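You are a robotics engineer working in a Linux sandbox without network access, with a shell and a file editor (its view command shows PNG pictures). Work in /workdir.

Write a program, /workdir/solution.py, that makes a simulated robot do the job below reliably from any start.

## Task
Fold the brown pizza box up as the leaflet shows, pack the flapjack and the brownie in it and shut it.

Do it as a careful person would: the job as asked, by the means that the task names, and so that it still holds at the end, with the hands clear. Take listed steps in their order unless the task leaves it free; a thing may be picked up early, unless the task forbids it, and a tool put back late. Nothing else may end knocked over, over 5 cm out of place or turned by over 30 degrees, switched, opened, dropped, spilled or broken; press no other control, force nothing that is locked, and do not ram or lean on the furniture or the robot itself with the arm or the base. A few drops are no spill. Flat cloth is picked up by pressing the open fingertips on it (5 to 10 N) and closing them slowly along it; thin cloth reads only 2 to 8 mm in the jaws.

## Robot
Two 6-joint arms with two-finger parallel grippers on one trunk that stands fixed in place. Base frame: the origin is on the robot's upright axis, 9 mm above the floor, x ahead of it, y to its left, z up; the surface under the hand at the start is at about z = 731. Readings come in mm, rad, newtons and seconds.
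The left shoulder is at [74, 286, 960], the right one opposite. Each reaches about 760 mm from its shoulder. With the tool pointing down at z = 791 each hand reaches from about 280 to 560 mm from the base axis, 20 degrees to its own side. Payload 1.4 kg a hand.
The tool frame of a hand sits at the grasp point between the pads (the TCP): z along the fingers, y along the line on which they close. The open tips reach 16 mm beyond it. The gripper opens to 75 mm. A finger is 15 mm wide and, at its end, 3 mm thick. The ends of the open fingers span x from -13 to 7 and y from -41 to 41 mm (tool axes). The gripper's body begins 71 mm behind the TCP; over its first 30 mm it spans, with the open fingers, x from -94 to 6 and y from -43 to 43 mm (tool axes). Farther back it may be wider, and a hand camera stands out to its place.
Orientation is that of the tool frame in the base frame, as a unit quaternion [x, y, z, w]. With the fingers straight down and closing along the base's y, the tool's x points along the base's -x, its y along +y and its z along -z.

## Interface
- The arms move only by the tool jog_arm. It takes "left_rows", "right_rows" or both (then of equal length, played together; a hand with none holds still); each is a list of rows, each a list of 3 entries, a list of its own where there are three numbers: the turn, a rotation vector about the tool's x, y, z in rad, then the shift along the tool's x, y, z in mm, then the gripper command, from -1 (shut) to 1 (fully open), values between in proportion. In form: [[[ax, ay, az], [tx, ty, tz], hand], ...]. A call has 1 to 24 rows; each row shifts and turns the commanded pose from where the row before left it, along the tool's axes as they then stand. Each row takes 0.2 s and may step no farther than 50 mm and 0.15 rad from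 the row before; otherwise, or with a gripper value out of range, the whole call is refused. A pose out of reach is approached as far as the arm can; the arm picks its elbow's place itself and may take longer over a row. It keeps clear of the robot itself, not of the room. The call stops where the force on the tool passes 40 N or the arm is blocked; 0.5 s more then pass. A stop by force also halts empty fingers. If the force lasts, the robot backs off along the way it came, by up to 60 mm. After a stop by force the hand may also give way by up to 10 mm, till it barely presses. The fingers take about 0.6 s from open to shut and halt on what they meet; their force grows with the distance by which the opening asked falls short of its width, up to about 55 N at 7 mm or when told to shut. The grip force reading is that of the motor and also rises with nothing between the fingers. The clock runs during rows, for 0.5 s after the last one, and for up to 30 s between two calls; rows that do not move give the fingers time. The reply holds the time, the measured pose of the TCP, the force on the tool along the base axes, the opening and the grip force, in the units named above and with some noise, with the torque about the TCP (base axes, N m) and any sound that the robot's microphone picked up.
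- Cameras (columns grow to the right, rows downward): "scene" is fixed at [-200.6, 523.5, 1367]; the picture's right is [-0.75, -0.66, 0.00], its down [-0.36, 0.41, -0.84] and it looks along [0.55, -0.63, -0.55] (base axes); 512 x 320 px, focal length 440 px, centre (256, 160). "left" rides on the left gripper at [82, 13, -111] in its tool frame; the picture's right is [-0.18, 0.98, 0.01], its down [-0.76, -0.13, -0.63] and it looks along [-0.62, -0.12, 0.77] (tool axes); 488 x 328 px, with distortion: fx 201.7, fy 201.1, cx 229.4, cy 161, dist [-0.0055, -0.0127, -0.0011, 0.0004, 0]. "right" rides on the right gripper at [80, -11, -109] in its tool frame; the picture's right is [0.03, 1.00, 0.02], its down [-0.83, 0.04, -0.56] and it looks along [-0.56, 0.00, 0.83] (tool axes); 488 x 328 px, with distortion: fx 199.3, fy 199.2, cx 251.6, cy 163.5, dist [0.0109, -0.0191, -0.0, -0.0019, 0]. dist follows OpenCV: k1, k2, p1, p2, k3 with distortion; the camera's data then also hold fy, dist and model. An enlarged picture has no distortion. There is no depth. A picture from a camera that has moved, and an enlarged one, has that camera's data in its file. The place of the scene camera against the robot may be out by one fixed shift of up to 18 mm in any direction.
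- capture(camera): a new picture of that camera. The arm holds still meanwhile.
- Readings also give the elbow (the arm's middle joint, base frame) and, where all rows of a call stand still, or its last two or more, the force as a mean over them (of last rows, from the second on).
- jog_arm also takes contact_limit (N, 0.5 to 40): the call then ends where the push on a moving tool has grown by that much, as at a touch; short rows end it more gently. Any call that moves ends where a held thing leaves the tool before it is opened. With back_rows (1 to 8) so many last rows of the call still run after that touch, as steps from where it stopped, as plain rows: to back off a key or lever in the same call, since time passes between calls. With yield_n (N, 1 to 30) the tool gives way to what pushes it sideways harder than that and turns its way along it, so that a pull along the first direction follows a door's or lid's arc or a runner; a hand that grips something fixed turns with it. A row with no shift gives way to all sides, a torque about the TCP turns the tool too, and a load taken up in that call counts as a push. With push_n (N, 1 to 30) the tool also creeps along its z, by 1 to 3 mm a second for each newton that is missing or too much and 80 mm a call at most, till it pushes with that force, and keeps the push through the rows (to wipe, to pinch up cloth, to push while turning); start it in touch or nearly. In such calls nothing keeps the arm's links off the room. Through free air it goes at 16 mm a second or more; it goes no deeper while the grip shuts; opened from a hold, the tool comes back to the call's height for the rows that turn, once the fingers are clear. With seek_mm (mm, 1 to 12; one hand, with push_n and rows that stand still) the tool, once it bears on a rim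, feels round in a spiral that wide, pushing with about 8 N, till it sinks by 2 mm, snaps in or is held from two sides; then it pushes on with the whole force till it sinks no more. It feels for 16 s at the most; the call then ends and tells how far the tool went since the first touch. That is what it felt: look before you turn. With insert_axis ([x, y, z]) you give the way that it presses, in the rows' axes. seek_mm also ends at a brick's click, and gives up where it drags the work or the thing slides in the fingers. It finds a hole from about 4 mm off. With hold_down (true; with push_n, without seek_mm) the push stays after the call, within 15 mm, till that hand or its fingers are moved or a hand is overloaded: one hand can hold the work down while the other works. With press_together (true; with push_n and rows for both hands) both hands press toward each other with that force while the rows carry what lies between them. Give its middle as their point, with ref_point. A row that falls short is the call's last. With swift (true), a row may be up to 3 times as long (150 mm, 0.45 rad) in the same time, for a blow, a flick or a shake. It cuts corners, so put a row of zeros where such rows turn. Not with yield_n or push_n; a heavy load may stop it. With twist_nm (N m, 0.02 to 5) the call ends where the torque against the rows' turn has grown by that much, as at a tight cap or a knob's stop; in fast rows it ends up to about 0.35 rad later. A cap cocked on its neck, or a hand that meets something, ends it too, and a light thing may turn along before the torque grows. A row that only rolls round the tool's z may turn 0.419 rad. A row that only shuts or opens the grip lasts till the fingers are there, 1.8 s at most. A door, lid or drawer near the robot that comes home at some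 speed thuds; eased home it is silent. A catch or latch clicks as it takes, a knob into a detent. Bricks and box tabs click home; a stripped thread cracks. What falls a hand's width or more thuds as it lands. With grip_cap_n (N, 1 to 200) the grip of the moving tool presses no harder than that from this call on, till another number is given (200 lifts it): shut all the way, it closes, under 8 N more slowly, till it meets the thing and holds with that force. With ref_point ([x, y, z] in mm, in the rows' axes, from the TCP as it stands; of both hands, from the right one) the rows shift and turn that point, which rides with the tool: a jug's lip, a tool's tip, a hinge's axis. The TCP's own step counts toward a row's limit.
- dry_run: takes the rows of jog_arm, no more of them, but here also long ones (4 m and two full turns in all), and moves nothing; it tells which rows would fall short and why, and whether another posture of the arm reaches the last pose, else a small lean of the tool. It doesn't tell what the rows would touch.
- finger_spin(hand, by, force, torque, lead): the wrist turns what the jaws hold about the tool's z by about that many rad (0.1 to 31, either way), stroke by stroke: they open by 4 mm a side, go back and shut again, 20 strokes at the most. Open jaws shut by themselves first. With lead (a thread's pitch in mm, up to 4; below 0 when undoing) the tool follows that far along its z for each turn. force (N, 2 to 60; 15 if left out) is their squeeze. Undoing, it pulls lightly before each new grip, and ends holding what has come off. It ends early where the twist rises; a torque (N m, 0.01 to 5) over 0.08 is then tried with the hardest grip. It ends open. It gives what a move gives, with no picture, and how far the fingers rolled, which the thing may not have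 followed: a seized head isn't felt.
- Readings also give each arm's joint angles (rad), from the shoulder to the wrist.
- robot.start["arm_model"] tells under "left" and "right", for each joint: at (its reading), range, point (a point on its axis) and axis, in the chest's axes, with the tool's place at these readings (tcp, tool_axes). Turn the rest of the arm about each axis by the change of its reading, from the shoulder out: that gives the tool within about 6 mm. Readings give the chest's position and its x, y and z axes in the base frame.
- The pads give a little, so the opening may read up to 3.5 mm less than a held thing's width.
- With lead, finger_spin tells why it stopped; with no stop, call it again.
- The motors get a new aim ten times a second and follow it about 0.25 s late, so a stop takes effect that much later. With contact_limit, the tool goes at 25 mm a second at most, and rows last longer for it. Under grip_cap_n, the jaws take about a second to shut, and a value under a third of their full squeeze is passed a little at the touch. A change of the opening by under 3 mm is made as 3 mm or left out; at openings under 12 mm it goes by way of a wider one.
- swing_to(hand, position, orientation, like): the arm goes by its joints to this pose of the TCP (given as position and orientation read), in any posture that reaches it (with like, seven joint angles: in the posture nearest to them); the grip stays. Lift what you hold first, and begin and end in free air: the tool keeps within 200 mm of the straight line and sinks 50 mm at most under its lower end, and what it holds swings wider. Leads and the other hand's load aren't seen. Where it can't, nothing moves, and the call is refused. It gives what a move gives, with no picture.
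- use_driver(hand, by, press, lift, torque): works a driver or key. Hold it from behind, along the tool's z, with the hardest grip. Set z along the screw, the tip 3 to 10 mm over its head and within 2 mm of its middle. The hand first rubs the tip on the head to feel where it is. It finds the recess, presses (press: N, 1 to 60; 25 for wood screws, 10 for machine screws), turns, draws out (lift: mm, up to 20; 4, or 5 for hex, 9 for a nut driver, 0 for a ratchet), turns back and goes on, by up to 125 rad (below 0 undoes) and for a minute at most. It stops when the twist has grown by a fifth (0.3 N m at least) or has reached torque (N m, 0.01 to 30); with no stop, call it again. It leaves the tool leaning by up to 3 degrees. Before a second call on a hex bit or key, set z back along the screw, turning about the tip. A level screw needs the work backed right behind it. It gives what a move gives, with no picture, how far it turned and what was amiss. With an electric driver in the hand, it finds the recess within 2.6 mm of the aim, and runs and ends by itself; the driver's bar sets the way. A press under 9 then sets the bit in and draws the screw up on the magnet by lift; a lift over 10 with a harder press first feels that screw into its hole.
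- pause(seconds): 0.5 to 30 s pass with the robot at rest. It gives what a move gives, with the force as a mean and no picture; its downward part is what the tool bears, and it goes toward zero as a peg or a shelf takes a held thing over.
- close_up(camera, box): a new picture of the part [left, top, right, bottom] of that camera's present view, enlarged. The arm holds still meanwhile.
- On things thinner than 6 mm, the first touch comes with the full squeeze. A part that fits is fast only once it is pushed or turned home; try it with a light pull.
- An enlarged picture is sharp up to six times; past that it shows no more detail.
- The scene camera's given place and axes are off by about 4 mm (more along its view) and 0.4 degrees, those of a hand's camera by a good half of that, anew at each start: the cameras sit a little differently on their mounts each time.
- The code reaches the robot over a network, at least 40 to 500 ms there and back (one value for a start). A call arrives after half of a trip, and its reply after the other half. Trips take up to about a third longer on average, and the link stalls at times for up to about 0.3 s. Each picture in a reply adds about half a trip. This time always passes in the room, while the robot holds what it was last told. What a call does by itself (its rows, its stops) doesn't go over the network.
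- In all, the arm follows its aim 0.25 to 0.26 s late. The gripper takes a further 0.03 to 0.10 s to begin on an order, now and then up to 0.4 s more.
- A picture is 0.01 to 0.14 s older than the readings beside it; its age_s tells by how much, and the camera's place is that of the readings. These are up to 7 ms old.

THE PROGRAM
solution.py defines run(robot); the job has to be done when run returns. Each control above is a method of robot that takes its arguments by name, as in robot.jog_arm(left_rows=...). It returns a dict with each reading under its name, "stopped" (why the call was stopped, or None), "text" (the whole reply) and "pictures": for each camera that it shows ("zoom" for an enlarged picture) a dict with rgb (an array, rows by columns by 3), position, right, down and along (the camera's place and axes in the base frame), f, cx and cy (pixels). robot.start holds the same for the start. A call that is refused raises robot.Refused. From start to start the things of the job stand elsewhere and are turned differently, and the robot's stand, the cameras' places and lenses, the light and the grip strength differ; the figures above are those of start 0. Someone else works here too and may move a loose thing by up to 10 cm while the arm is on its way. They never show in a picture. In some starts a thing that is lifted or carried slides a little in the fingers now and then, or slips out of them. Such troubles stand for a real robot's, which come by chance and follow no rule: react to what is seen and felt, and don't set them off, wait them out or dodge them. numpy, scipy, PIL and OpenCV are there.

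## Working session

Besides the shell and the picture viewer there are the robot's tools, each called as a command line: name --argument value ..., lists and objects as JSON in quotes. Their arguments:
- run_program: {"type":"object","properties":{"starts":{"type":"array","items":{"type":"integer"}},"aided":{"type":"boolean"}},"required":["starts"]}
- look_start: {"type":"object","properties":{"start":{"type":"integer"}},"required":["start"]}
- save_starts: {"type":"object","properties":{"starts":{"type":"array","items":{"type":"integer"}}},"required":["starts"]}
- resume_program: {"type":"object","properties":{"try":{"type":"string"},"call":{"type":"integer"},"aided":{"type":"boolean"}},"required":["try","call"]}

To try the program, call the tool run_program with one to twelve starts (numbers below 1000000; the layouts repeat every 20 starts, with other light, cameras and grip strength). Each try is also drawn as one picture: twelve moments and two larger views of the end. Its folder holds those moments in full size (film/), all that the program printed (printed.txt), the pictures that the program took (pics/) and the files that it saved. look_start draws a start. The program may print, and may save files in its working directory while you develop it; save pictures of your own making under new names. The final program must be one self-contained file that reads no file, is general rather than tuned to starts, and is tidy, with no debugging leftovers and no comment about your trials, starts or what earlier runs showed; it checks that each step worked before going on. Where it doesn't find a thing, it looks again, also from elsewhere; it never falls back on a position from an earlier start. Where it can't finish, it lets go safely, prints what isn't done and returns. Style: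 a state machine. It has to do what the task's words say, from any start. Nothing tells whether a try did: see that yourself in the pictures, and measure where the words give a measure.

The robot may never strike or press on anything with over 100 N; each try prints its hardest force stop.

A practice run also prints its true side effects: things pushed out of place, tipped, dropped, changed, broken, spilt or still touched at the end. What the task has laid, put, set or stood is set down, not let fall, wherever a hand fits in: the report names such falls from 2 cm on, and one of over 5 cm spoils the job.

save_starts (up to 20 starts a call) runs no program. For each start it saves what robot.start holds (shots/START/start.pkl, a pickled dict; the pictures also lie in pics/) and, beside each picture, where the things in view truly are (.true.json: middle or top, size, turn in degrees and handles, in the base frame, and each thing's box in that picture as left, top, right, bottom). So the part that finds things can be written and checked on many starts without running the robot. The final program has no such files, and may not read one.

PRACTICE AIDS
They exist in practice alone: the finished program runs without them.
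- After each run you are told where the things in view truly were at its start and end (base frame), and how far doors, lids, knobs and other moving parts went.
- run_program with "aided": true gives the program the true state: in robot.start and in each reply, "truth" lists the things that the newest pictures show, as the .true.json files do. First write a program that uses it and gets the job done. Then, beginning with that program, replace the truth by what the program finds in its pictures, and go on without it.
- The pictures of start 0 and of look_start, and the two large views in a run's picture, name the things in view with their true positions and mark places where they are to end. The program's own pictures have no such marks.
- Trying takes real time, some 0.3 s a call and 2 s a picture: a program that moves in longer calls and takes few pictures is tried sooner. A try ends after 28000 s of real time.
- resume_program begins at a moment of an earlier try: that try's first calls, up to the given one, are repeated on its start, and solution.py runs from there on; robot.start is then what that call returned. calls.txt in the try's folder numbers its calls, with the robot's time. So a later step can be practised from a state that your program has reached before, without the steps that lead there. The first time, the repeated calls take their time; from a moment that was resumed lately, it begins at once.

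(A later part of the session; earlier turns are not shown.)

```bash
cd /workdir && cat dev/arm.py dev/belief.py dev/rig.py
```

```text
from box import *  #DEV

FULL_OPEN = 75.0
DRAG = np.array([7, 21, 15, 13, 15, 15]) * 1e-3         # rad by which friction lets each joint trail
STIFFNESS = np.array([80, 80, 80, 10, 10, 10]) * 1e3    # N mm / rad
TIP = np.array([0.0, 0.0, 16.0])
UP = np.array([0.0, 0.0, 1.0])
PARKED = np.array([-0.1, 0.1, 1.6, 1.3, 1.57, 0.0])

# An arm's unknown errors: foot turn and shift, joint zeros, sag under weight, play, hand turn and shift.
ERROR_MEAN = np.r_[0, -0.02, 0, 0, 0, 0, [0] * 6, 0.008, 0, 0.008, 0.015, 0.003, [0.001] * 5, [0] * 6]
ERROR_SPREAD = np.r_[[0.008] * 3, [12] * 3, 0.015, 0.02, 0.02, 0.05, 0.03, 0.07, 0.015, 0.015, 0.015, 0.02,
                     [0.001] * 6, [0.005] * 3, [1.5] * 3]


class Trouble(Exception):
    """A step did not work."""


class Way:
    """A waypoint: true hand pose, opening, force to press with at a point of the hand, mm per row,
    and the only standing panels that the fingers may touch (None: any)."""

    def __init__(self, pose, opening=None, push=(0, 0, 0), step=20.0, at=TIP, touch=None):
        self.pose, self.opening, self.step, self.at, self.touch = pose, opening, step, at, touch
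        self.push = np.r_[push, np.cross(pose[:3, :3] @ (at - TIP), push)]


class Arm:
    """One arm: what it was told, what it reads, and where its hand truly is."""

    def __init__(self, side, start):
        self.side = side
        self.chain = Chain(start["arm_model"][side], np.array(start["chest position"]))
        self.errors = ERROR_MEAN.copy()
        self.aim = np.array(start["arm_model"][side]["at"])[JOINTS]
        self.opening, self.push, self.lead = FULL_OPEN, np.zeros(6), np.zeros(6)
        self.holding = False
        self.read(start)
        self.wanted = self.q.copy()
        self.mount = inverse(self.chain.pose(self.aim)) @ camera_frame(start["pictures"][side])
        self.lens = self.mount.copy()

    def read(self, reply):
        q = np.array(reply[self.side + "_joint angles"])[JOINTS]
        J = self.chain.jacobian(q)[:3]
        miss = np.array(reply[self.side + "_position"]) - self.chain.pose(q)[:3, 3]
        self.q = q + J.T @ np.linalg.solve(J @ J.T + 4e4 * np.eye(3), miss)
        self.width = reply[self.side + "_gripper_width"]
        self.force = np.array(reply.get(self.side + "_mean force", reply[self.side + "_wrist_force"]))

    def let_be(self):
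        """Takes the place that the arm has got to as the one that it was told."""
        self.aim, self.wanted, self.push, self.lead = self.q.copy(), self.q.copy(), np.zeros(6), np.zeros(6)

    def back_drag(self, q):
        """The friction against turning each joint backward; the shoulder then lifts the arm's weight."""
        reach = np.linalg.norm((self.chain.pose(q)[:3, 3] - self.chain.points[0])[:2])
        return np.r_[DRAG[0], 0.003 + 6e-5 * reach, DRAG[2:]]

    def strain(self):
        """To which side of its play each joint is drawn, from -1 to 1."""
        return np.clip((self.aim - self.q) / DRAG, -1, 1)

    def corrected(self, q, strain=0.0, slopes=False):
        """True hand pose at these joint readings; with slopes, also its change (hand axes) with each error."""
        e, chain = self.errors, self.chain
        lever = -chain.jacobian(q, (-44, 0, -90))[2] / [1, 400, 300, 100, 100, 1]
        bends = np.hstack([np.eye(6), np.diag(lever)[:, 1:5], -np.eye(6) * strain])
        true = q + bends @ e[6:22]
        R = turn(e[:3])
        T = frame(R, e[3:6] + chain.points[1] - R @ chain.points[1]) @ chain.pose(true) @ frame(turn(e[22:25]), e[25:])
        if not slopes:
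            return T
        J = chain.jacobian(true)
        back = T[:3, :3].T
        foot = np.block([[back, np.zeros((3, 3))], [back @ np.cross(np.eye(3), T[:3, 3] - chain.points[1]).T, back]])
        return T, np.hstack([foot, np.vstack([back @ R @ J[3:], back @ R @ J[:3]]) @ bends, np.eye(6)])

    def pose(self):
        return self.corrected(self.q, self.strain())

    def goal(self):
        """The pose that was last asked for."""
        return self.corrected(self.wanted)

    def joints_for(self, pose):
        read = pose
        for _ in range(3):
            q = self.chain.solve(read)
            read = self.chain.pose(q) @ inverse(self.corrected(q)) @ pose
        return self.chain.solve(read)

    def press_angles(self, q, push):
        return self.chain.jacobian(q, TIP).T @ push / STIFFNESS

    def lines(self, ways):
        """Steps (joints, opening, push) along straight lines through the waypoints."""
        T, opening, push, steps = self.goal(), self.opening, self.push, []
        for way in ways:
            to_open = opening if way.opening is None else way.opening
            swing = np.linalg.norm(turn_vector(T[:3, :3].T @ way.pose[:3, :3]))
            length = max(np.linalg.norm(way.pose[:3, 3] - T[:3, 3]), 100 * swing, abs(to_open - opening) / 2,
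                         2 * np.linalg.norm((way.push - push)[:3]))
            count = max(1, int(np.ceil(max(length / way.step, swing / 0.09) - 1e-3)))
            for share in np.arange(1, count + 1) / count:
                steps.append((self.joints_for(blend(T, way.pose, share)), opening + share * (to_open - opening),
                              push + share * (way.push - push)))
            T, opening, push = way.pose, to_open, way.push
        return steps

    def sweep(self, route, opening=FULL_OPEN):
        """Steps along straight lines of the joints, eased at both ends."""
        legs = (np.abs(np.diff(route, axis=0)) / [0.06, 0.06, 0.06, 0.08, 0.08, 0.09]).max(1) + 1e-6
        count = int(legs.sum()) + 2
        gone = legs.sum() * (1 - np.cos(np.pi * np.arange(1, count + 1) / count)) / 2
        joints = np.array([np.interp(gone, np.r_[0, legs.cumsum()], angles) for angles in np.transpose(route)])
        return [(q, opening, np.zeros(6)) for q in joints.T]

    def aims(self, steps):
        """What to tell the joints and the fingers for these steps; each joint is led by what friction takes back."""
        aims = []
        for q, opening, push in steps:
            self.lead = np.clip(self.lead + 5 * (q - self.wanted), -0.95 * self.back_drag(q), 0.95 * DRAG)
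            self.wanted, self.opening, self.push = q, opening, push
            aims.append((q + self.lead + self.press_angles(q, push), opening))
        return aims

    def trimmed_aim(self):
        """An aim that takes up what each joint still lacks."""
        lack = self.wanted - self.q + self.errors[16:22] * self.strain()
        drag = np.where(lack > 0, DRAG, self.back_drag(self.q))
        lead = np.sign(lack) * np.clip((self.aim - self.q) * np.sign(lack), 0.75 * drag, 1.6 * drag)
        self.lead = np.where(np.abs(lack) > 0.0012, lead, self.aim - self.wanted)
        return self.wanted + self.lead, self.opening

    def spaced(self, aims):
        """The aims within the joints' ranges, with more between those that lie over a row apart."""
        spaced, A = [], self.chain.pose(self.aim)
        for aim, opening in aims:
            aim = np.clip(aim, self.chain.limits[:, 0] + 0.015, self.chain.limits[:, 1] - 0.015)
            B = self.chain.pose(aim)
            spin, shift = np.linalg.norm(twist(inverse(A) @ B).reshape(2, 3), axis=1)
            count = int(max(shift / 48, spin / 0.145)) + 1
            spaced += [(self.chain.solve(blend(A, B, i / count)), opening) for i in range(1, count)] + [(aim, opening)]
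            A = B
        return spaced

    def row(self, aim, opening):
        step = twist(inverse(self.chain.pose(self.aim)) @ self.chain.pose(aim))
        self.aim = aim
        return [step[:3].tolist(), step[3:].tolist(), float(np.clip(2 * opening / FULL_OPEN - 1, -1, 1))]
from arm import *  #DEV
from see import *  #DEV

TABLE = 740.0       # the table's height by definition; the true one shows in the arms' fitted errors
JITTER = np.diag([0.002] * 3 + [0.5] * 3) ** 2


class Belief:
    """What is known of the box and of the arms' errors; every sight of the box improves both."""

    def __init__(self, start):
        self.left, self.right = self.arms = Arm("left", start), Arm("right", start)
        self.angles, self.former, self.rigid = dict.fromkeys(CREASES, 0.0), {}, ()
        self.places, self.drifts, self.sights = [np.zeros(3)], [(np.zeros(3), np.array([500, 500, 3.0]))], []
        self.covariance = np.diag(np.r_[ERROR_SPREAD, ERROR_SPREAD, 0, 0, 0] ** 2)

    def box(self, epoch=-1):
        return lying(*self.places[epoch], TABLE)

    def box_moved(self, by_mm, by_rad, to=None):
        """Notes that the box may now be so far from where it was, or from where it was taken to."""
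        self.places.append(np.array(self.places[-1] if to is None else to, float))
        spread = np.array([by_mm, by_mm, by_rad])
        self.drifts.append((self.places[-1] - self.places[-2], 3 * spread))
        grow = np.eye(len(self.covariance))
        grow = np.vstack([grow, grow[-3:]])
        self.covariance = grow @ self.covariance @ grow.T
        self.covariance[-3:, -3:] += np.diag(spread ** 2)

    def expect(self, angles):
        """Notes that some creases are about to be bent, and where they should come to rest."""
        self.former = {**{name: self.angles[name] for name in angles}, **self.former}
        self.angles = {**self.angles, **angles}

    def predict(self, arm, q, strain, epoch):
        """Hand pose in the box's axes, and its change (hand axes) with every unknown."""
        T, slopes = arm.corrected(q, strain, slopes=True)
        B, count = self.box(epoch), len(ERROR_MEAN)
        H = np.zeros((6, len(self.covariance)))
        first = count * self.arms.index(arm)
        H[:, first:first + count] = slopes
        back, first = T[:3, :3].T, 2 * count + 3 * epoch
        H[3:, first:first + 2] = -back[:, :2]
        H[:, first + 2] = -np.r_[back[:, 2], back @ np.cross([0, 0, 1], T[:3, 3] - B[:3, 3])]
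        return inverse(B) @ T, H

    def adjust(self):
        """Fits the arms' errors and the box's places to all sights so far."""
        count, size = len(ERROR_MEAN), len(self.covariance)
        links = np.eye(size)
        links[2 * count + 3:, 2 * count:-3] -= np.eye(size - 2 * count - 3)
        mean = np.concatenate([ERROR_MEAN, ERROR_MEAN] + [d[0] for d in self.drifts])
        weight = np.concatenate([ERROR_SPREAD, ERROR_SPREAD] + [d[1] for d in self.drifts]) ** -2.0
        for sweep in range(4):
            x = np.concatenate([self.left.errors, self.right.errors] + self.places)
            normal, pull = links.T * weight @ links, links.T * weight @ (mean - links @ x)
            for arm, q, strain, epoch, seen, information in self.sights:
                T, H = self.predict(arm, q, strain, epoch)
                miss = twist(inverse(T) @ seen)
                trust = H.T @ information / (1 + (miss @ information @ miss / 20 if sweep > 1 else 0))
                normal, pull = normal + trust @ H, pull + trust @ miss
            self.covariance = np.linalg.inv(normal)
            x = x + self.covariance @ pull
            self.left.errors, self.right.errors = x[:count], x[count:2 * count]
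            self.places = list(x[2 * count:].reshape(-1, 3))

    def measure(self, arm, picture, place=None):
        """Fits the box to a picture from a hand's camera, starting where it should be or at another place."""
        T, H = self.predict(arm, arm.q, arm.strain(), len(self.places) - 1)
        prior = 2 * H @ self.covariance @ H.T + 9 * JITTER
        if place is not None:
            T = inverse(lying(*place, TABLE)) @ self.box() @ T
        record(self, picture, T, arm.lens, prior, self.angles, self.former, self.rigid)  #DEV
        return (*measure_box(picture, T, arm.lens, prior, self.angles, self.former, self.rigid), T, prior)

    def take_in(self, arm, picture):
        """Learns from a picture, and gives whether it showed the box and all that was in doubt."""
        base, bent, T, prior = self.measure(arm, picture)
        report(self, arm, picture, base, bent)  #DEV
        if len(base.match) < 16 or base.match.mean() < 0.36:
            return False
        gained = np.linalg.inv(base.covariance) - 0.9 * np.linalg.inv(prior)
        shift = np.linalg.solve(gained, np.linalg.solve(base.covariance, base.shift))
        self.sights.append((arm, arm.q, arm.strain(), len(self.places) - 1, T @ shifted(shift),
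                            np.linalg.inv(np.linalg.inv(gained) + JITTER)))
        self.adjust()
        if len(bent.match) < 4 or bent.match.mean() < 0.36:
            return False
        self.angles, self.former = bent.angles, {}
        return True
from belief import *  #DEV
from clear import *  #DEV
from itertools import product
from contextlib import contextmanager

ARMS_APART = 24.0
MOST_LACK = 13.0


class Rig(Belief):
    """Moves both arms and keeps them clear of each other, of the robot and of the box."""

    def __init__(self, robot):
        super().__init__(robot.start)
        self.robot, self.heard = robot, ""

    # Motion

    def send(self, aims, rest=1, **options):
        """Plays the arms' aims together, and some rows of rest. Card that springs away from a finger stops
        the robot as a lost load would; the move then goes on from there."""
        aims = {arm: arm.spaced(its) for arm, its in aims.items()}
        count = max(map(len, aims.values())) + rest
        aims = {arm: its + its[-1:] * (count - len(its)) for arm, its in aims.items()}
        for first in range(0, count, 24):
            rows = {arm.side + "_rows": [arm.row(*aim) for aim in its[first:first + 24]] for arm, its in aims.items()}
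            reply = self.robot.jog_arm(**rows, **options)
            for arm in self.arms:
                arm.read(reply)
            if reply.get('heard'): debug('! sound', reply['heard'])  #DEV
            self.heard += reply.get("heard") or ""
            stopped = reply["stopped"] or ""
            if "left the tool" in stopped and not (self.left.holding or self.right.holding):
                debug('!', stopped[:60])  #DEV
                row = re.search(r"row (\d+)", stopped)
                done = first + (int(row[1]) - 1 if row else 0)
                remaining = {arm: aims[arm][done:] if arm in aims else [(arm.aim, arm.opening)] for arm in self.arms}
                for arm in self.arms:
                    arm.aim = arm.q.copy()
                return self.send(remaining, **options)
            if stopped or "out of reach" in reply["text"]:
                for arm in self.arms:
                    arm.let_be()
                raise Trouble("a move was cut short: %s" % (stopped or "out of reach"))

    def play(self, steps, **options):
        for arm, its in steps.items():
            if min(arm.chain.margin(q) for q, _, _ in its) < 0.01:
                debug(min((q for q, _, _ in its), key=arm.chain.margin).round(2).tolist())  #DEV
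                raise Trouble("the %s hand can't reach" % arm.side)
        self.send({arm: arm.aims(its) for arm, its in steps.items()}, **options)

    def go(self, arm, *ways, **options):
        self.play({arm: arm.lines(ways)}, **options)

    def wait(self, seconds):
        for _ in range(int(np.ceil(seconds / 30))):
            reply = self.robot.pause(seconds=float(seconds / np.ceil(seconds / 30)))
            for arm in self.arms:
                arm.read(reply)

    def reset(self, arm):
        """Tells the robot anew, as an absolute pose, that an arm in free air is meant to be where it is."""
        debug('! reset', arm.side, (1000 * (arm.aim - arm.q)).round())  #DEV
        arm.let_be()
        T = arm.chain.pose(arm.aim)
        try:
            arm.read(self.robot.swing_to(hand=arm.side, position=T[:3, 3].tolist(), like=np.insert(arm.aim, 2, 0).tolist(),
                                         orientation=Rotation.from_matrix(T[:3, :3]).as_quat().tolist()))
        except self.robot.Refused:
            pass

    def trim(self, arm, within=0.8):
        """Nudges a hand in free air until it is where it was asked to be."""
        for _ in range(5):
            if np.linalg.norm(apply(arm.pose(), TIP) - apply(arm.goal(), TIP)) < within:
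                break
            self.send({arm: [arm.trimmed_aim()]})

    def follow(self, arm, ways, axes, low, high, force, slack=5.0):
        """Goes through the waypoints against a load, which is learned on the way in each waypoint's own axes
        and kept within bounds. The waypoints go along when the box and the hand that holds it give way.
        Gives how many of them were reached."""
        force, holder = np.array(force, float), self.other(arm)
        held = apply(holder.pose(), TIP)
        for reached, (way, R) in enumerate(zip(ways, axes)):
            for tries in range(16, -1, -1):
                pose = frame(origin=(apply(holder.pose(), TIP) - held) * [1, 1, 0]) @ way.pose
                self.go(arm, Way(pose, way.opening, R @ force, way.step, way.at))
                lag = R.T @ (apply(pose, way.at) - apply(arm.pose(), way.at))
                give = (R.T @ arm.chain.jacobian(arm.q, way.at)[:3]) ** 2 @ (1 / STIFFNESS)
                was, force = force, np.clip(force + 0.7 * lag / give, low, high)
                debug("follow", reached, was, lag, (pose - way.pose)[:2, 3], watch(self))  #DEV
                if lag[0] < slack and abs(force[1] - was[1]) * give[1] < slack:
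                    break
                if lag[0] >= slack and (was[0] >= high[0] or not tries):
                    return reached
        return len(ways)

    # Planning

    def other(self, arm):
        return self.left if arm is self.right else self.right

    @contextmanager
    def supposing(self, angles):
        """Lets moves be planned for the box as it is going to be."""
        present, self.angles = self.angles, {**self.angles, **angles}
        try:
            yield
        finally:
            self.angles = present

    def cramp(self, arm, q, opening, push=np.zeros(6), touch=()):
        """By how many mm the arm would lack room, and its spheres."""
        aim = q + arm.press_angles(q, push) if push.any() else q
        spheres = arm_spheres(arm, q, opening)
        aimed = arm_spheres(arm, aim, opening) if push.any() else spheres
        local = np.c_[apply(inverse(self.box()), spheres[:, :3]), spheres[:, 3]]
        fingers, frames = 2 * len(FINGER), panel_frames(self.angles)
        gaps = panel_gaps(local, frames)
        standing = [gaps[name][:fingers].min() for name, T in frames.items()
                    if touch is not None and name not in touch and T[2, 2] < 0.98]
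        lacks = [120 * (0.15 - min(arm.chain.margin(q), 0.1 + arm.chain.margin(aim))),
                 40 - min(trunk_gap(spheres), trunk_gap(aimed)), 14 - min(gap[fingers:].min() for gap in gaps.values()),
                 16 - (local[fingers:, 2] - local[fingers:, 3]).min(), 2 * (9 - min(standing, default=9))]
        self.why = lacks  #DEV
        return max(0, *lacks), spheres

    def rate(self, arm, plan, options):
        """(lack of room, option, spheres) for each option whose waypoints, plan(option), the arm can reach."""
        for rank, option in enumerate(options):
            worst, filled = 0, []
            for way in plan(option):
                lack, spheres = self.cramp(arm, arm.joints_for(way.pose), way.opening, way.push, way.touch)
                worst = max(worst, lack)
                filled.append(spheres[spheres[:, 3] > 3.5])
                if worst > MOST_LACK:
                    if os.environ.get('WHY'): print(option, np.round(self.why))  #DEV
                    break
            else:
                yield worst + 2 * rank / len(options), option, np.vstack(filled)

    def choose(self, arm, plan, options):
        """The first of the options that leave the arm most room."""
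        other = self.other(arm)
        others = arm_spheres(other, other.q, other.width)
        best, least = None, MOST_LACK + 2
        for lack, option, spheres in self.rate(arm, plan, options):
            if os.environ.get('WHY'): print(option, lack, sphere_gap(spheres, others))  #DEV
            lack += max(0, ARMS_APART - sphere_gap(spheres, others))
            if lack < least:
                best, least = option, lack
            if least < 2:
                break
        debug("! choose", arm.side, best, round(least, 1))  #DEV
        if best is None:
            raise Trouble("the %s hand has no room to work" % arm.side)
        return best

    def choose_both(self, arm, plan, options, others_plan, others_options):
        """An option for each arm, such that they can work side by side."""
        firsts, seconds = (sorted(self.rate(*its), key=lambda rated: rated[0]) for its in
                           ((arm, plan, options), (self.other(arm), others_plan, others_options)))
        best, least = None, MOST_LACK + 2
        for first, second in sorted(product(firsts[:50], seconds[:50]), key=lambda pair: pair[0][0] + pair[1][0]):
            if first[0] + second[0] >= least:
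                break
            if os.environ.get('WHY'): print('pair', first[1], second[1], round(first[0]), round(second[0]), round(sphere_gap(first[2], second[2])))  #DEV
            lack = first[0] + second[0] + max(0, ARMS_APART - sphere_gap(first[2], second[2]))
            if lack < least:
                best, least = (first[1], second[1]), lack
        debug("! choose", arm.side, best, round(least, 1), len(firsts), len(seconds))  #DEV
        if best is None:
            raise Trouble("the hands have no room to work together")
        return best

    def travel(self, arm, q, opening=FULL_OPEN, first=False):
        """Takes a hand through free air to these joint angles, over the box and round the other arm,
        which is parked if this one goes first and finds it in the way."""
        other = self.other(arm)
        others = arm_spheres(other, other.q, other.width)

        def raised(q, by):
            return q + [0, -0.45 * by, -0.25 * by, np.clip(0.7 * by, 0, 1.3 - q[3]), 0, 0]

        def lack(route):
            rooms = (self.cramp(arm, a + share * (b - a), opening)
                     for a, b in zip(route, route[1:]) for share in np.arange(0.05, 1, 0.1))
            return max(max(own, ARMS_APART - sphere_gap(spheres, others)) for own, spheres in rooms)

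        best, least = None, np.inf
        for by in (0, 0.25, 0.5, 0.9, 1.4):
            route = [arm.wanted] + [raised(arm.wanted, by), raised(q, by)] * (by > 0) + [q]
            cost = lack(route) + 2 * by
            if cost < least:
                best, least = route, cost
            if cost < 2 * by + 1:
                break
        if first and least > 4:
            self.park(other)
            return self.travel(arm, q, opening)
        if least > 5: debug("! travel", arm.side, least, np.round(self.why))  #DEV
        if least > 22:
            raise Trouble("the %s hand has no free way" % arm.side)
        self.play({arm: arm.sweep(best, opening)}, rest=2)

    def park(self, arm):
        if not np.allclose(arm.wanted, PARKED):
            self.travel(arm, PARKED)

    def hover(self, arm, way, height=85.0, first=True):
        """Takes a hand to a height over a waypoint."""
        lift = TABLE + height - apply(way.pose, TIP)[2]
        self.travel(arm, arm.joints_for(frame(origin=lift * UP) @ way.pose), way.opening, first)

    def lift_off(self, arm, height=85.0):
        """Stops pressing, where the hand has got to, and raises it straight up."""
        here = frame(arm.goal()[:3, :3], (arm.pose() if arm.push.any() else arm.goal())[:3, 3])
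        lift = max(TABLE + height - apply(here, TIP)[2], 10)
        self.go(arm, Way(frame(origin=6 * UP) @ here, step=10), Way(frame(origin=lift * UP) @ here, step=15))
        if np.abs(arm.aim - arm.q).max() > 0.075:
            self.reset(arm)
```

```bash
cd /workdir && cat dev/see.py dev/look.py
```

```text
from box import *  #DEV
from scipy import ndimage
from scipy.linalg import block_diag
from collections import namedtuple

PIECE = 18.0


def box_lines():
    """Short pieces of all lines of the card: (panel, kind, end, end, outward direction)."""
    lines = []
    for name, (parent, point, way, outline) in PANELS.items():
        corners = np.array(outline, float)
        spin = np.sign(cv2.contourArea(corners.astype(np.float32), True))
        hinges = [(n, np.array(p[1]), np.array(p[2])) for n, p in PANELS.items() if name in (n, p[0]) and p[0]]
        for a, b in zip(corners, np.roll(corners, -1, 0)):
            out = unit([b[1] - a[1], a[0] - b[0]]) * spin
            on = [n for n, p, d in hinges if abs((a - p) @ d) < 0.1 and abs((b - p) @ d) < 0.1]
            if on == [name]:
                lines.append((name, "crease", a, b, out))
            elif not on:
                lines.append((name, "edge", a, b, out))
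    for s in (1, -1):
        lines.append(("floor", "slot", np.array([29.0 * s, 84.8]), np.array([66.0 * s, 84.8]), np.array([0, 1.0])))
    pieces = []
    for name, kind, a, b, out in lines:
        count = int(np.linalg.norm(b - a) / PIECE + 0.45)
        stops = np.linspace(a, b, count + 1)
        pieces += [(name, kind, p, q, out) for p, q in zip(stops[:-1], stops[1:])]
    return pieces


LINES = box_lines()


def hidden(points, eye, frames):
    """Which points of the box have a panel between them and the eye."""
    covered = np.zeros(len(points), bool)
    for name, T in frames.items():
        back = inverse(T)
        local, origin = apply(back, points), apply(back, eye)
        face = CARD if origin[2] > CARD / 2 else 0.0
        behind = (local[:, 2] - face) * np.sign(origin[2] - face) < -0.3
        outline = np.array(PANELS[name][3], np.float32)
        for i in np.flatnonzero(behind & ~covered):
            hit = origin + (local[i] - origin) * (face - origin[2]) / (local[i, 2] - origin[2])
            covered[i] = cv2.pointPolygonTest(outline, (float(hit[0]), float(hit[1])), True) > 0.2
    return covered


def visible_lines(angles, eye, panels=PANELS):
    """The pieces that an eye (in the box's axes) should see: panel, dark line or not, and ends on the blank."""
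    frames = panel_frames(angles)
    eyes = {name: apply(inverse(T), eye) for name, T in frames.items()}
    found, middles = [], []
    for name, kind, a, b, out in (line for line in LINES if line[0] in panels):
        view = unit(eyes[name] - [*(a + b) / 2, CARD / 2])
        height, dark = (CARD if view[2] > 0 else 0.0), True
        if kind == "crease":
            bent = angles.get(name, 0.0)
            if bent > 25:
                height, dark = CARD / 2, False
        elif kind == "edge":
            u, v = (a + b) / 2
            cut = 86 < abs(u) < 91 and FLOOR_V < abs(v) < 141 and abs(out[0]) > 0.9
            flat = abs(angles.get("side+" if u > 0 else "side-", 0)) + abs(angles.get("front" if v > 0 else "back", 0)) < 8
            if cut and flat:
                if "ear" not in name:
                    continue
                a, b = a + 1.4 * out, b + 1.4 * out
            elif view[:2] @ out > 0.25:
                height = CARD / 2
            else:
                dark = False
        found.append((name, dark, np.array([[*a, height], [*b, height]])))
        middle = apply(frames[name], [*(a + b) / 2, height])
        middles.append(middle + unit(eye - middle) * (5.0 if kind == "crease" else 0.5))
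    covered = hidden(np.array(middles), eye, frames)
    return [piece for piece, gone in zip(found, covered) if not gone]


def folded(pieces, angles):
    """The pieces' ends in the box's axes."""
    frames = panel_frames(angles)
    return np.array([apply(frames[name], ends) for name, _, ends in pieces]).reshape(-1, 2, 3)


def prepare(picture):
    """Adds a logarithmic colour picture and a mask of what is neither gripper nor border."""
    rgb = picture["rgb"].astype(np.float32)
    smooth = cv2.GaussianBlur(rgb, (0, 0), 1.0)
    level = np.percentile(smooth[..., 0], 75)
    warmth = (smooth[..., 0] - smooth[..., 2]) / (smooth[..., 0] + 12)
    grey = (smooth[..., 0] < 0.16 * level) | ((smooth[..., 0] < 0.5 * level) & (warmth < 0.2))
    grey = cv2.morphologyEx(grey.astype(np.uint8), cv2.MORPH_OPEN, np.ones((5, 5)))
    picture["free"] = 1.0 - cv2.dilate(grey, np.ones((9, 9))).astype(np.float32)
    picture["log"] = np.log(rgb + 12)
    return picture


def line_responses(picture, ends, dark, widths, reach):
    """For each piece, how much the picture looks like its line at each sideways offset (half pixels)."""
    along = ends[:, 1] - ends[:, 0]
    normal = unit(along[:, ::-1] * [1, -1])
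    pad = 16
    offsets = np.arange(-2 * reach - pad, 2 * reach + pad + 1) / 2
    shares = np.linspace(0.08, 0.92, 12)
    grid = (ends[:, None, None, 0] + shares[None, :, None, None] * along[:, None, None]
            + offsets[None, None, :, None] * normal[:, None, None]).astype(np.float32)
    flat = grid.reshape(-1, len(offsets), 2)
    strips = cv2.remap(picture["log"], flat, None, cv2.INTER_LINEAR, borderMode=cv2.BORDER_REPLICATE)
    profiles = strips.reshape(len(ends), len(shares), -1, 3).mean(1)
    free = cv2.remap(picture["free"], flat, None, cv2.INTER_NEAREST).reshape(len(ends), len(shares), -1).mean(1) > 0.9
    responses = np.zeros(free.shape)
    for i, profile in enumerate(profiles):
        sigma = np.clip(0.9 * widths[i], 1.8, 7.0)
        ridge = ndimage.gaussian_filter1d(profile.mean(1) - profile.mean(), sigma, order=2) * sigma ** 2 * 2.5
        if dark[i]:
            strength = np.maximum(ridge, 0)
        else:
            slope = ndimage.gaussian_filter1d(profile, 2.0, axis=0, order=1) * 5.0
            grey = slope.mean(1)
            strength = np.sqrt(grey ** 2 + 4 * ((slope - grey[:, None]) ** 2).sum(1))
        peaks = (strength >= np.roll(strength, 1)) & (strength > np.roll(strength, -1)) & free[i]
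        near = ndimage.maximum_filter1d(strength * free[i], 17)
        responses[i] = peaks * strength ** 2 / (strength ** 2 + 0.05 ** 2) * strength / (near + 1e-6)
    return responses[:, pad:-pad], free[:, pad:-pad]


def fit_lines(picture, dark, place, prior, rounds=3):
    """Fits parameters so that the pieces, put before the camera by place(parameters), lie on the picture's lines.

    The parameters are 0 with covariance prior beforehand. Gives them with their covariance and each piece's match.
    """
    rng = np.random.default_rng(0)
    count = len(prior)
    x, spread = np.zeros(count), prior
    weight = np.linalg.inv(prior)
    steps = 0.02 * np.sqrt(np.diag(prior))
    match, seen = np.zeros(len(dark)), np.zeros(len(dark), bool)
    size = picture["rgb"].shape[1::-1]
    for _ in range(rounds):
        points = place(x)
        ends = to_pixels(picture, points)
        middle = ends.mean(1)
        use = ((points[..., 2].min(1) > 40) & (np.linalg.norm(ends[:, 1] - ends[:, 0], axis=1) > 3)
               & (middle > -10).all(1) & (middle < np.add(size, 10)).all(1))
        if use.sum() < 3:
            return x, prior, match * 0, seen
        ends, middle = ends[use], middle[use]
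        shifts = np.stack([(to_pixels(picture, place(x + d)[use]).mean(1) - middle) / d.sum()
                           for d in np.diag(steps)], -1)
        normal = unit((ends[:, 1] - ends[:, 0])[:, ::-1] * [1, -1])
        A = np.einsum("ni,nij->nj", normal, shifts)
        scatter = np.sqrt(np.einsum("ni,ij,nj->n", A, spread, A))
        reach = int(np.clip(3 * np.percentile(scatter, 90), 8, 90))
        scale = picture["f"] / points[use].mean(1)[:, 2]
        peaks, free = line_responses(picture, ends, dark[use], CARD * scale, reach)
        rows = np.arange(len(A))
        noise = np.hypot(0.5, 0.6 * scale)
        shift, cover = np.zeros(count), spread
        while True:
            blur = max(np.median(np.sqrt(np.einsum("ni,ij,nj->n", A, cover, A))) / 4, np.median(noise))
            lags = np.arange(-int(5 * blur), int(5 * blur) + 1) / 2
            ridge = np.exp(ndimage.grey_dilation(np.log(peaks + 1e-3), structure=[-0.5 * (lags / blur) ** 2]))
            ridge = np.where(free, ridge, np.maximum(ridge, 0.15))
            tries = rng.multivariate_normal(shift, cover, 3000)
            columns = np.clip(np.rint(2 * (tries @ A.T + reach)).astype(int), 0, 4 * reach)
            score = ridge[rows, columns].sum(1) - 0.25 * np.einsum("ki,ij,kj->k", tries + x, weight, tries + x)
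            best = tries[np.argsort(score)[-60:]]
            shift, cover = best[-15:].mean(0), 0.6 * np.cov(best.T).reshape(count, count) + 0.15 * cover
            if blur <= np.median(noise):
                break
        offsets = np.arange(-2 * reach, 2 * reach + 1) / 2
        for slack in (3.0, 2.5, 2.0, 1.5, 1.5):
            likely = peaks * np.exp(-0.5 * ((offsets - (A @ shift)[:, None]) / (slack * noise[:, None])) ** 2)
            strength = likely.max(1)
            W = A.T * strength / (2 * noise ** 2)
            covariance = np.linalg.inv(W @ A + weight)
            shift = covariance @ (W @ offsets[likely.argmax(1)] - weight @ x)
        x = x + shift
        spread = 0.12 * spread + 6 * covariance
        match[:], seen[:] = 0, False
        match[use] = strength
        seen[use] = free[rows, np.clip(np.rint(2 * (A @ shift + reach)).astype(int), 0, 4 * reach)]
    return x, covariance, match, seen


Fit = namedtuple("Fit", "shift covariance angles match")


def fit_box(picture, hand, lens, prior, angles, spreads, panels):
    """Fits the hand's pose in the box's axes, and the creases that have a spread, to the lines of some panels."""
    pieces = visible_lines(angles, (hand @ lens)[:3, 3], panels)

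    def shape(x):
        return {**angles, **{name: angles[name] + change for name, change in zip(spreads, x[6:])}}

    def place(x):
        return apply(inverse(hand @ shifted(x) @ lens), folded(pieces, shape(x)))

    x, covariance, match, seen = fit_lines(picture, np.array([dark for _, dark, _ in pieces]), place,
                                           block_diag(prior, *np.square(list(spreads.values()))))
    picture.setdefault('drawn', []).append((place(x)[seen], match[seen], shape(x)))  #DEV
    return Fit(x[:6], covariance[:6, :6], shape(x), match[seen])


def measure_box(picture, hand, lens, prior, angles, former, rigid):
    """Fits the panels that have not been worked on, and then the creases that stood at their former angles and
    were bent toward the given ones. Gives both fits."""
    moved = carried_by(former)
    spreads = {name: 7.0 if name in former else 2.5 for name in CREASES
               if name in former or (angles[name] and name not in rigid)}
    base = fit_box(picture, hand, lens, prior, angles, {name: spreads[name] for name in spreads if name not in moved},
                   [name for name in PANELS if name not in moved])
    if not former:
        return base, base
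    count = int(max(abs(angles[name] - former[name]) for name in former) / 12) + 3
    guesses = [{name: former[name] + share * (angles[name] - former[name]) for name in former}
               for share in np.linspace(0, 1.15, count)]
    fits = [fit_box(picture, hand @ shifted(base.shift), lens, 4 * base.covariance, {**base.angles, **guess},
                    {name: spreads[name] for name in spreads if name in moved}, moved) for guess in guesses]
    return base, max(fits, key=lambda fit: (fit.match - 0.3).sum())


def edge_maps(picture):
    """For each of 12 directions, how clearly a line runs that way through each pixel."""
    smooth = cv2.GaussianBlur(picture["log"], (0, 0), 0.8)
    slopes = cv2.Sobel(smooth, cv2.CV_32F, 0, 1) - 1j * cv2.Sobel(smooth, cv2.CV_32F, 1, 0)
    aligned, energy = (ndimage.gaussian_filter(part.sum(2), 1.8) for part in (slopes ** 2, np.abs(slopes) ** 2))
    aligned /= energy + 0.3 * ndimage.gaussian_filter(energy, 7) + np.percentile(energy, 30)
    return np.array([np.maximum((aligned * np.exp(-2j * np.pi * k / 12)).real, 0) ** 2 for k in range(12)], np.float32)


def search(picture, camera, ends, xs, ys, yaws, count):
    """The likeliest places (x, y, yaw) on a grid for a thing whose lines have these ends, best first."""
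    step = xs[1] - xs[0]
    slack = 2 * int(0.7 * step * picture["f"] / (camera[2, 3] - ends[..., 2].mean()) + 0.5) + 1
    maps = np.pad(ndimage.maximum_filter(edge_maps(picture), (1, slack, slack)), ((0,), (1,), (1,)))
    maps[:, 1:-1, 1:-1] -= ndimage.uniform_filter(maps, (1, 41, 41))[:, 1:-1, 1:-1] / 2
    view = inverse(camera)
    grid = np.stack(np.meshgrid(xs, ys, 0, indexing="ij"), -1) @ view[:3, :3].T
    scores = []
    for yaw in yaws:
        a, b = (to_pixels(picture, (grid + apply(view @ frame(turn([0, 0, yaw])), ends[:, k])).astype(np.float32))
                for k in (0, 1))
        way = np.rint(np.arctan2(*(b - a).T[::-1]).T * 12 / np.pi).astype(int) % 12
        spot = np.clip((a + b) / 2 + 1.5, 0, np.array(maps.shape[:0:-1]) - 1).astype(int)
        scores.append(maps[way, spot[..., 1], spot[..., 0]].mean(-1))
    scores = np.array(scores)
    peaks = np.argwhere(scores == ndimage.maximum_filter(scores, 5))
    peaks = peaks[np.argsort(-scores[tuple(peaks.T)])[:count]]
    search.scores = scores[tuple(peaks.T)]  #DEV
    return [np.array([xs[i], ys[j], yaws[k]]) for k, i, j in peaks]


def top_view(picture, image, camera, plane, xs, ys):
    """An image that belongs to the picture, sampled on a grid in a plane."""
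    grid = apply(inverse(camera) @ plane, np.stack(np.broadcast_arrays(xs[:, None], ys, 0), -1))
    return cv2.remap(image, to_pixels(picture, grid).astype(np.float32), None, cv2.INTER_LINEAR)


def redness(picture):
    """How much redder than wood and card each pixel is; the board under the bars is much less so."""
    smooth = cv2.GaussianBlur(np.log(picture["rgb"].astype(np.float32) + 6), (0, 0), 1.5)
    red = smooth[..., 0] - smooth[..., 1]
    return red - np.median(red[smooth[..., 0] >= np.percentile(smooth[..., 0], 60)])


def speckle(picture):
    """Fine texture without a direction, in units of that of wood and card."""
    green = picture["log"][..., 1]
    slopes = cv2.Sobel(green, cv2.CV_32F, 0, 1) + 1j * cv2.Sobel(green, cv2.CV_32F, 1, 0)
    aligned, energy = (ndimage.gaussian_filter(part, 1.5) for part in (slopes ** 2, np.abs(slopes) ** 2))
    grain = np.sqrt(np.maximum(energy - np.abs(aligned), 1e-6))
    return grain / np.median(grain[green >= np.percentile(green, 60)])


BAR = np.array([125.0, 52.0, 20.0])
BAR_CORNERS = np.array([[1, 1, 0], [-1, 1, 0], [-1, -1, 0], [1, -1, 0]]) * BAR / 2
BAR_RIM = np.array([[a + (b - a) * k / 5, a + (b - a) * (k + 1) / 5]
                    for a, b in zip(BAR_CORNERS, np.roll(BAR_CORNERS, -1, 0)) for k in range(5)])


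def fit_bar(picture, camera, top):
    """Moves the frame of a bar's top face onto the picture's lines. Gives it with how much it looks like a bar."""
    def moved(x):
        return top @ frame(turn([0, 0, x[3]]), x[:3])

    x, _, match, _ = fit_lines({**picture, "free": np.ones_like(picture["free"])}, np.zeros(len(BAR_RIM), bool),
                               lambda x: apply(inverse(camera) @ moved(x), BAR_RIM), np.diag([3, 3, 2, 0.04]) ** 2, 2)
    face = (moved(x), np.linspace(-55, 55, 40), np.linspace(-19, 19, 14))
    red, rough = (np.percentile(top_view(picture, image(picture), camera, *face), 15) for image in (redness, speckle))
    picture.setdefault('bars', []).append((moved(x), match, red, rough))  #DEV
    return moved(x), match.mean() * np.clip(rough / 2.5, 0, 1) * np.clip(3 + red / 0.08, 0, 1)
from rig import *  #DEV

DOWNWARD = np.diag([1.0, -1.0, -1.0])
SIGHT = np.array([-0.3, 0.0, 0.954])        # from a hand's camera into the free part of its picture
APEXES = np.array([[5.2, -38.6, 15.0], [5.2, 38.6, 15.0]])


def take_picture(rig, arm):
    return prepare(rig.robot.capture(camera=arm.side)["pictures"][arm.side])


def viewpoints(rig, arm, target, distance, slants=(0, 20)):
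    """Joint angles at which a hand has room and sees a point, the upright ones first."""
    inward = unit((arm.chain.points[0] - target) * [1, 1, 0])
    for lean, slant, heading in product((0, 20, 40), slants, sorted(range(0, 360, 30), key=lambda h: abs(h - 180))):
        R = (turn(np.radians(lean) * np.cross(UP, inward)) @ turn([0, 0, np.radians(heading)])
             @ turn([0, np.radians(slant), 0]) @ DOWNWARD)
        q = arm.joints_for(frame(R, target - R @ (arm.lens[:3, 3] + distance * SIGHT)))
        if (R @ SIGHT)[2] < -0.7 and arm.chain.margin(q) > 0.15 and not rig.cramp(arm, q, FULL_OPEN)[0]:
            yield q


def view(rig, arm, q):
    """A picture from these joint angles, with the other arm out of the way."""
    rig.park(rig.other(arm))
    rig.travel(arm, q)
    return take_picture(rig, arm)


def overviews(rig, arm, spots, distance):
    """Pictures from high above some places on the table."""
    for spot in spots:
        q = next(viewpoints(rig, arm, np.array([*spot, TABLE]), distance, (0, -15)), None)
        if q is not None:
            yield view(rig, arm, q)


def find_box(rig):
    """Searches the whole work place for the box as far as it has been folded."""
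    for arm, spots in ((rig.right, [(340, -210), (400, -120), (330, -330)]), (rig.left, [(350, 0)])):
        for picture in overviews(rig, arm, spots, 400):
            camera = arm.pose() @ arm.lens
            known = [name for name in PANELS if name not in carried_by(rig.former)]
            ends = folded(visible_lines(rig.angles, np.array([-100, -60, 380.0]), known), rig.angles)
            places = search(picture, camera, ends[::1 + len(ends) // 100] + TABLE * UP, np.arange(200, 560, 8.0),
                            np.arange(-370, 60, 8.0), np.radians(np.arange(-64, 65, 2.0)), 6)
            rig.box_moved(6, 0.03, places[0])
            rig.box_moved(3, 0.01, max(places, key=lambda at: (rig.measure(arm, picture, at)[0].match - 0.3).sum()))
            if rig.take_in(arm, picture):
                return
    raise Trouble("the box is not to be seen")


def clarity(rig, arm, q):
    """How well the angles of the creases that were worked on would show from these joint angles."""
    eye = (inverse(rig.box()) @ arm.corrected(q) @ arm.lens)[:3, 3]
    pieces = visible_lines(rig.angles, eye, carried_by(rig.former))
    rays = unit(folded(pieces, rig.angles) - eye)
    sideways = unit(np.cross(rays[:, 0], rays[:, 1]))
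    slopes = np.array([np.einsum("nj,nkj->n", sideways, unit(folded(pieces, {**rig.angles, name: rig.angles[name] + 1}) - eye))
                       for name in rig.former])
    return np.linalg.slogdet(np.eye(len(slopes)) + 1e6 * slopes @ slopes.T)[1] / len(slopes)


def inspect(rig, arm):
    """Measures where the box now is, and the angles of the creases that were worked on."""
    rig.box_moved(5, 0.035)
    frames = panel_frames(rig.angles)
    middles = [apply(frames[name], [*np.mean(PANELS[name][3], 0), 0]) for name in rig.former or ["floor"]]
    target = apply(rig.box(), 0.8 * np.mean(middles, 0))
    views = list(viewpoints(rig, arm, target, 250))
    worth = [(clarity(rig, arm, q) if rig.former else 0) - 0.3 * np.abs(q - arm.q).max() for q in views]
    tried = []
    for q in (views[i] for i in np.argsort(worth)[::-1]):
        if len(tried) < 3 and all(np.abs(q - other).max() > 0.6 for other in tried):
            tried.append(q)
            if rig.take_in(arm, view(rig, arm, q)):
                return
    find_box(rig)


def fingertip_picture(rig, arm):
    whole = rig.robot.start["pictures"][arm.side]
    pixels = to_pixels(whole, apply(inverse(arm.lens), APEXES))
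    size = np.array(whole["rgb"].shape[1::-1])
    part = np.r_[np.clip(pixels.min(0) - 22, 0, size - 40), np.clip(pixels.max(0) + 22, 40, size)]
    return rig.robot.close_up(camera=arm.side, box=part.astype(int).tolist())["pictures"]["zoom"]


def find_lens(arm, pictures):
    """The camera's place on the hand, by where enlarged pictures on different grounds show the open fingertips."""
    ys, zs = np.arange(-9, 9, 0.1), np.arange(9, -12, -0.1)
    rays = []
    for tip in APEXES:
        grid = apply(inverse(arm.mount), tip + np.stack(np.broadcast_arrays(0, ys[None], zs[:, None]), -1))
        red = np.max([cv2.remap(p["rgb"][..., 0], to_pixels(p, grid).astype(np.float32), None, cv2.INTER_LINEAR)
                      for p in pictures], 0)
        low, high = np.percentile(red[-30:], 8), np.median(red[:60])
        labels, _ = ndimage.label(red < (low + high) / 2)
        finger = labels == labels[-1, red[-1].argmin()]
        top = finger.any(1).argmax()
        if high < 1.8 * low + 10 or not 5 < top < len(zs) - 30 or finger[top + 12].sum() > 50:
            return None
        rays.append(unit(tip + [0, ys[finger[top + 12]].mean(), zs[top]] - arm.mount[:3, 3]))
    square = [np.eye(3) - np.outer(ray, ray) for ray in rays]
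    lens = np.linalg.solve(sum(square) + 0.02 * np.eye(3),
                           sum(A @ tip for A, tip in zip(square, APEXES)) + 0.02 * arm.mount[:3, 3])
    debug("lens", arm.side, lens - arm.mount[:3, 3])  #DEV
    return lens if np.linalg.norm(lens - arm.mount[:3, 3]) < 9 else None


def calibrate(rig, arm):
    """Learns an arm's errors by looking at the blank, each time from where the hand's pose is least sure."""
    def doubt(q):
        H = rig.predict(arm, q, np.zeros(6), len(rig.places) - 1)[1] * np.c_[[60, 60, 60, 1, 1, 1]]
        return np.trace(H @ rig.covariance @ H.T)

    def views(distance):
        return [q for v in (70, -50, -190) for q in viewpoints(rig, arm, apply(rig.box(), (0, v, 0)), distance, (-15, 10))]

    def next_view(choice):
        rig.travel(arm, choice.pop(int(np.argmax([doubt(q) for q in choice]))))

    rig.park(rig.other(arm))
    far, tips, lens = views(270), [], None
    while lens is None and len(tips) < 5:
        next_view(far)
        tips.append(fingertip_picture(rig, arm))
        rig.take_in(arm, take_picture(rig, arm))
        lens = find_lens(arm, tips[-2:]) if len(tips) > 1 else None
    if lens is not None:
        for sight in rig.sights:
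            if sight[0] is arm:
                sight[4][:] = sight[4] @ frame(origin=arm.lens[:3, 3] - lens)
        arm.lens[:3, 3] = lens
    near, good = views(200), 0
    for _ in range(7):
        next_view(near)
        good += rig.take_in(arm, take_picture(rig, arm))
        if good == 4:
            return
    raise Trouble("the %s camera does not show the blank" % arm.side)


def find_board(rig):
    """Outline (x, y) of the board that the bars lie on."""
    xs, ys = np.arange(170, 680, 4.0), np.arange(-120, 480, 4.0)
    for picture in overviews(rig, rig.left, [(370, 160), (460, 200), (300, 250), (400, 60), (420, 330)], 400):
        red = top_view(picture, redness(picture), rig.left.pose() @ rig.left.lens, frame(origin=(TABLE + BOARD) * UP), xs, ys)
        labels, _ = ndimage.label(ndimage.binary_closing(ndimage.binary_opening(red < -0.15, iterations=2), iterations=4))
        record(rig, picture, rig.left.pose() @ rig.left.lens, kind='board')  #DEV
        i, j = np.nonzero(labels == 1 + np.bincount(labels.ravel(), minlength=2)[1:].argmax())
        if len(i) > 500:
            return cv2.boxPoints(cv2.minAreaRect(np.c_[xs[i], ys[j]].astype(np.float32)))
    raise Trouble("the board with the bars is not to be seen")


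BOARD = 10.0
```

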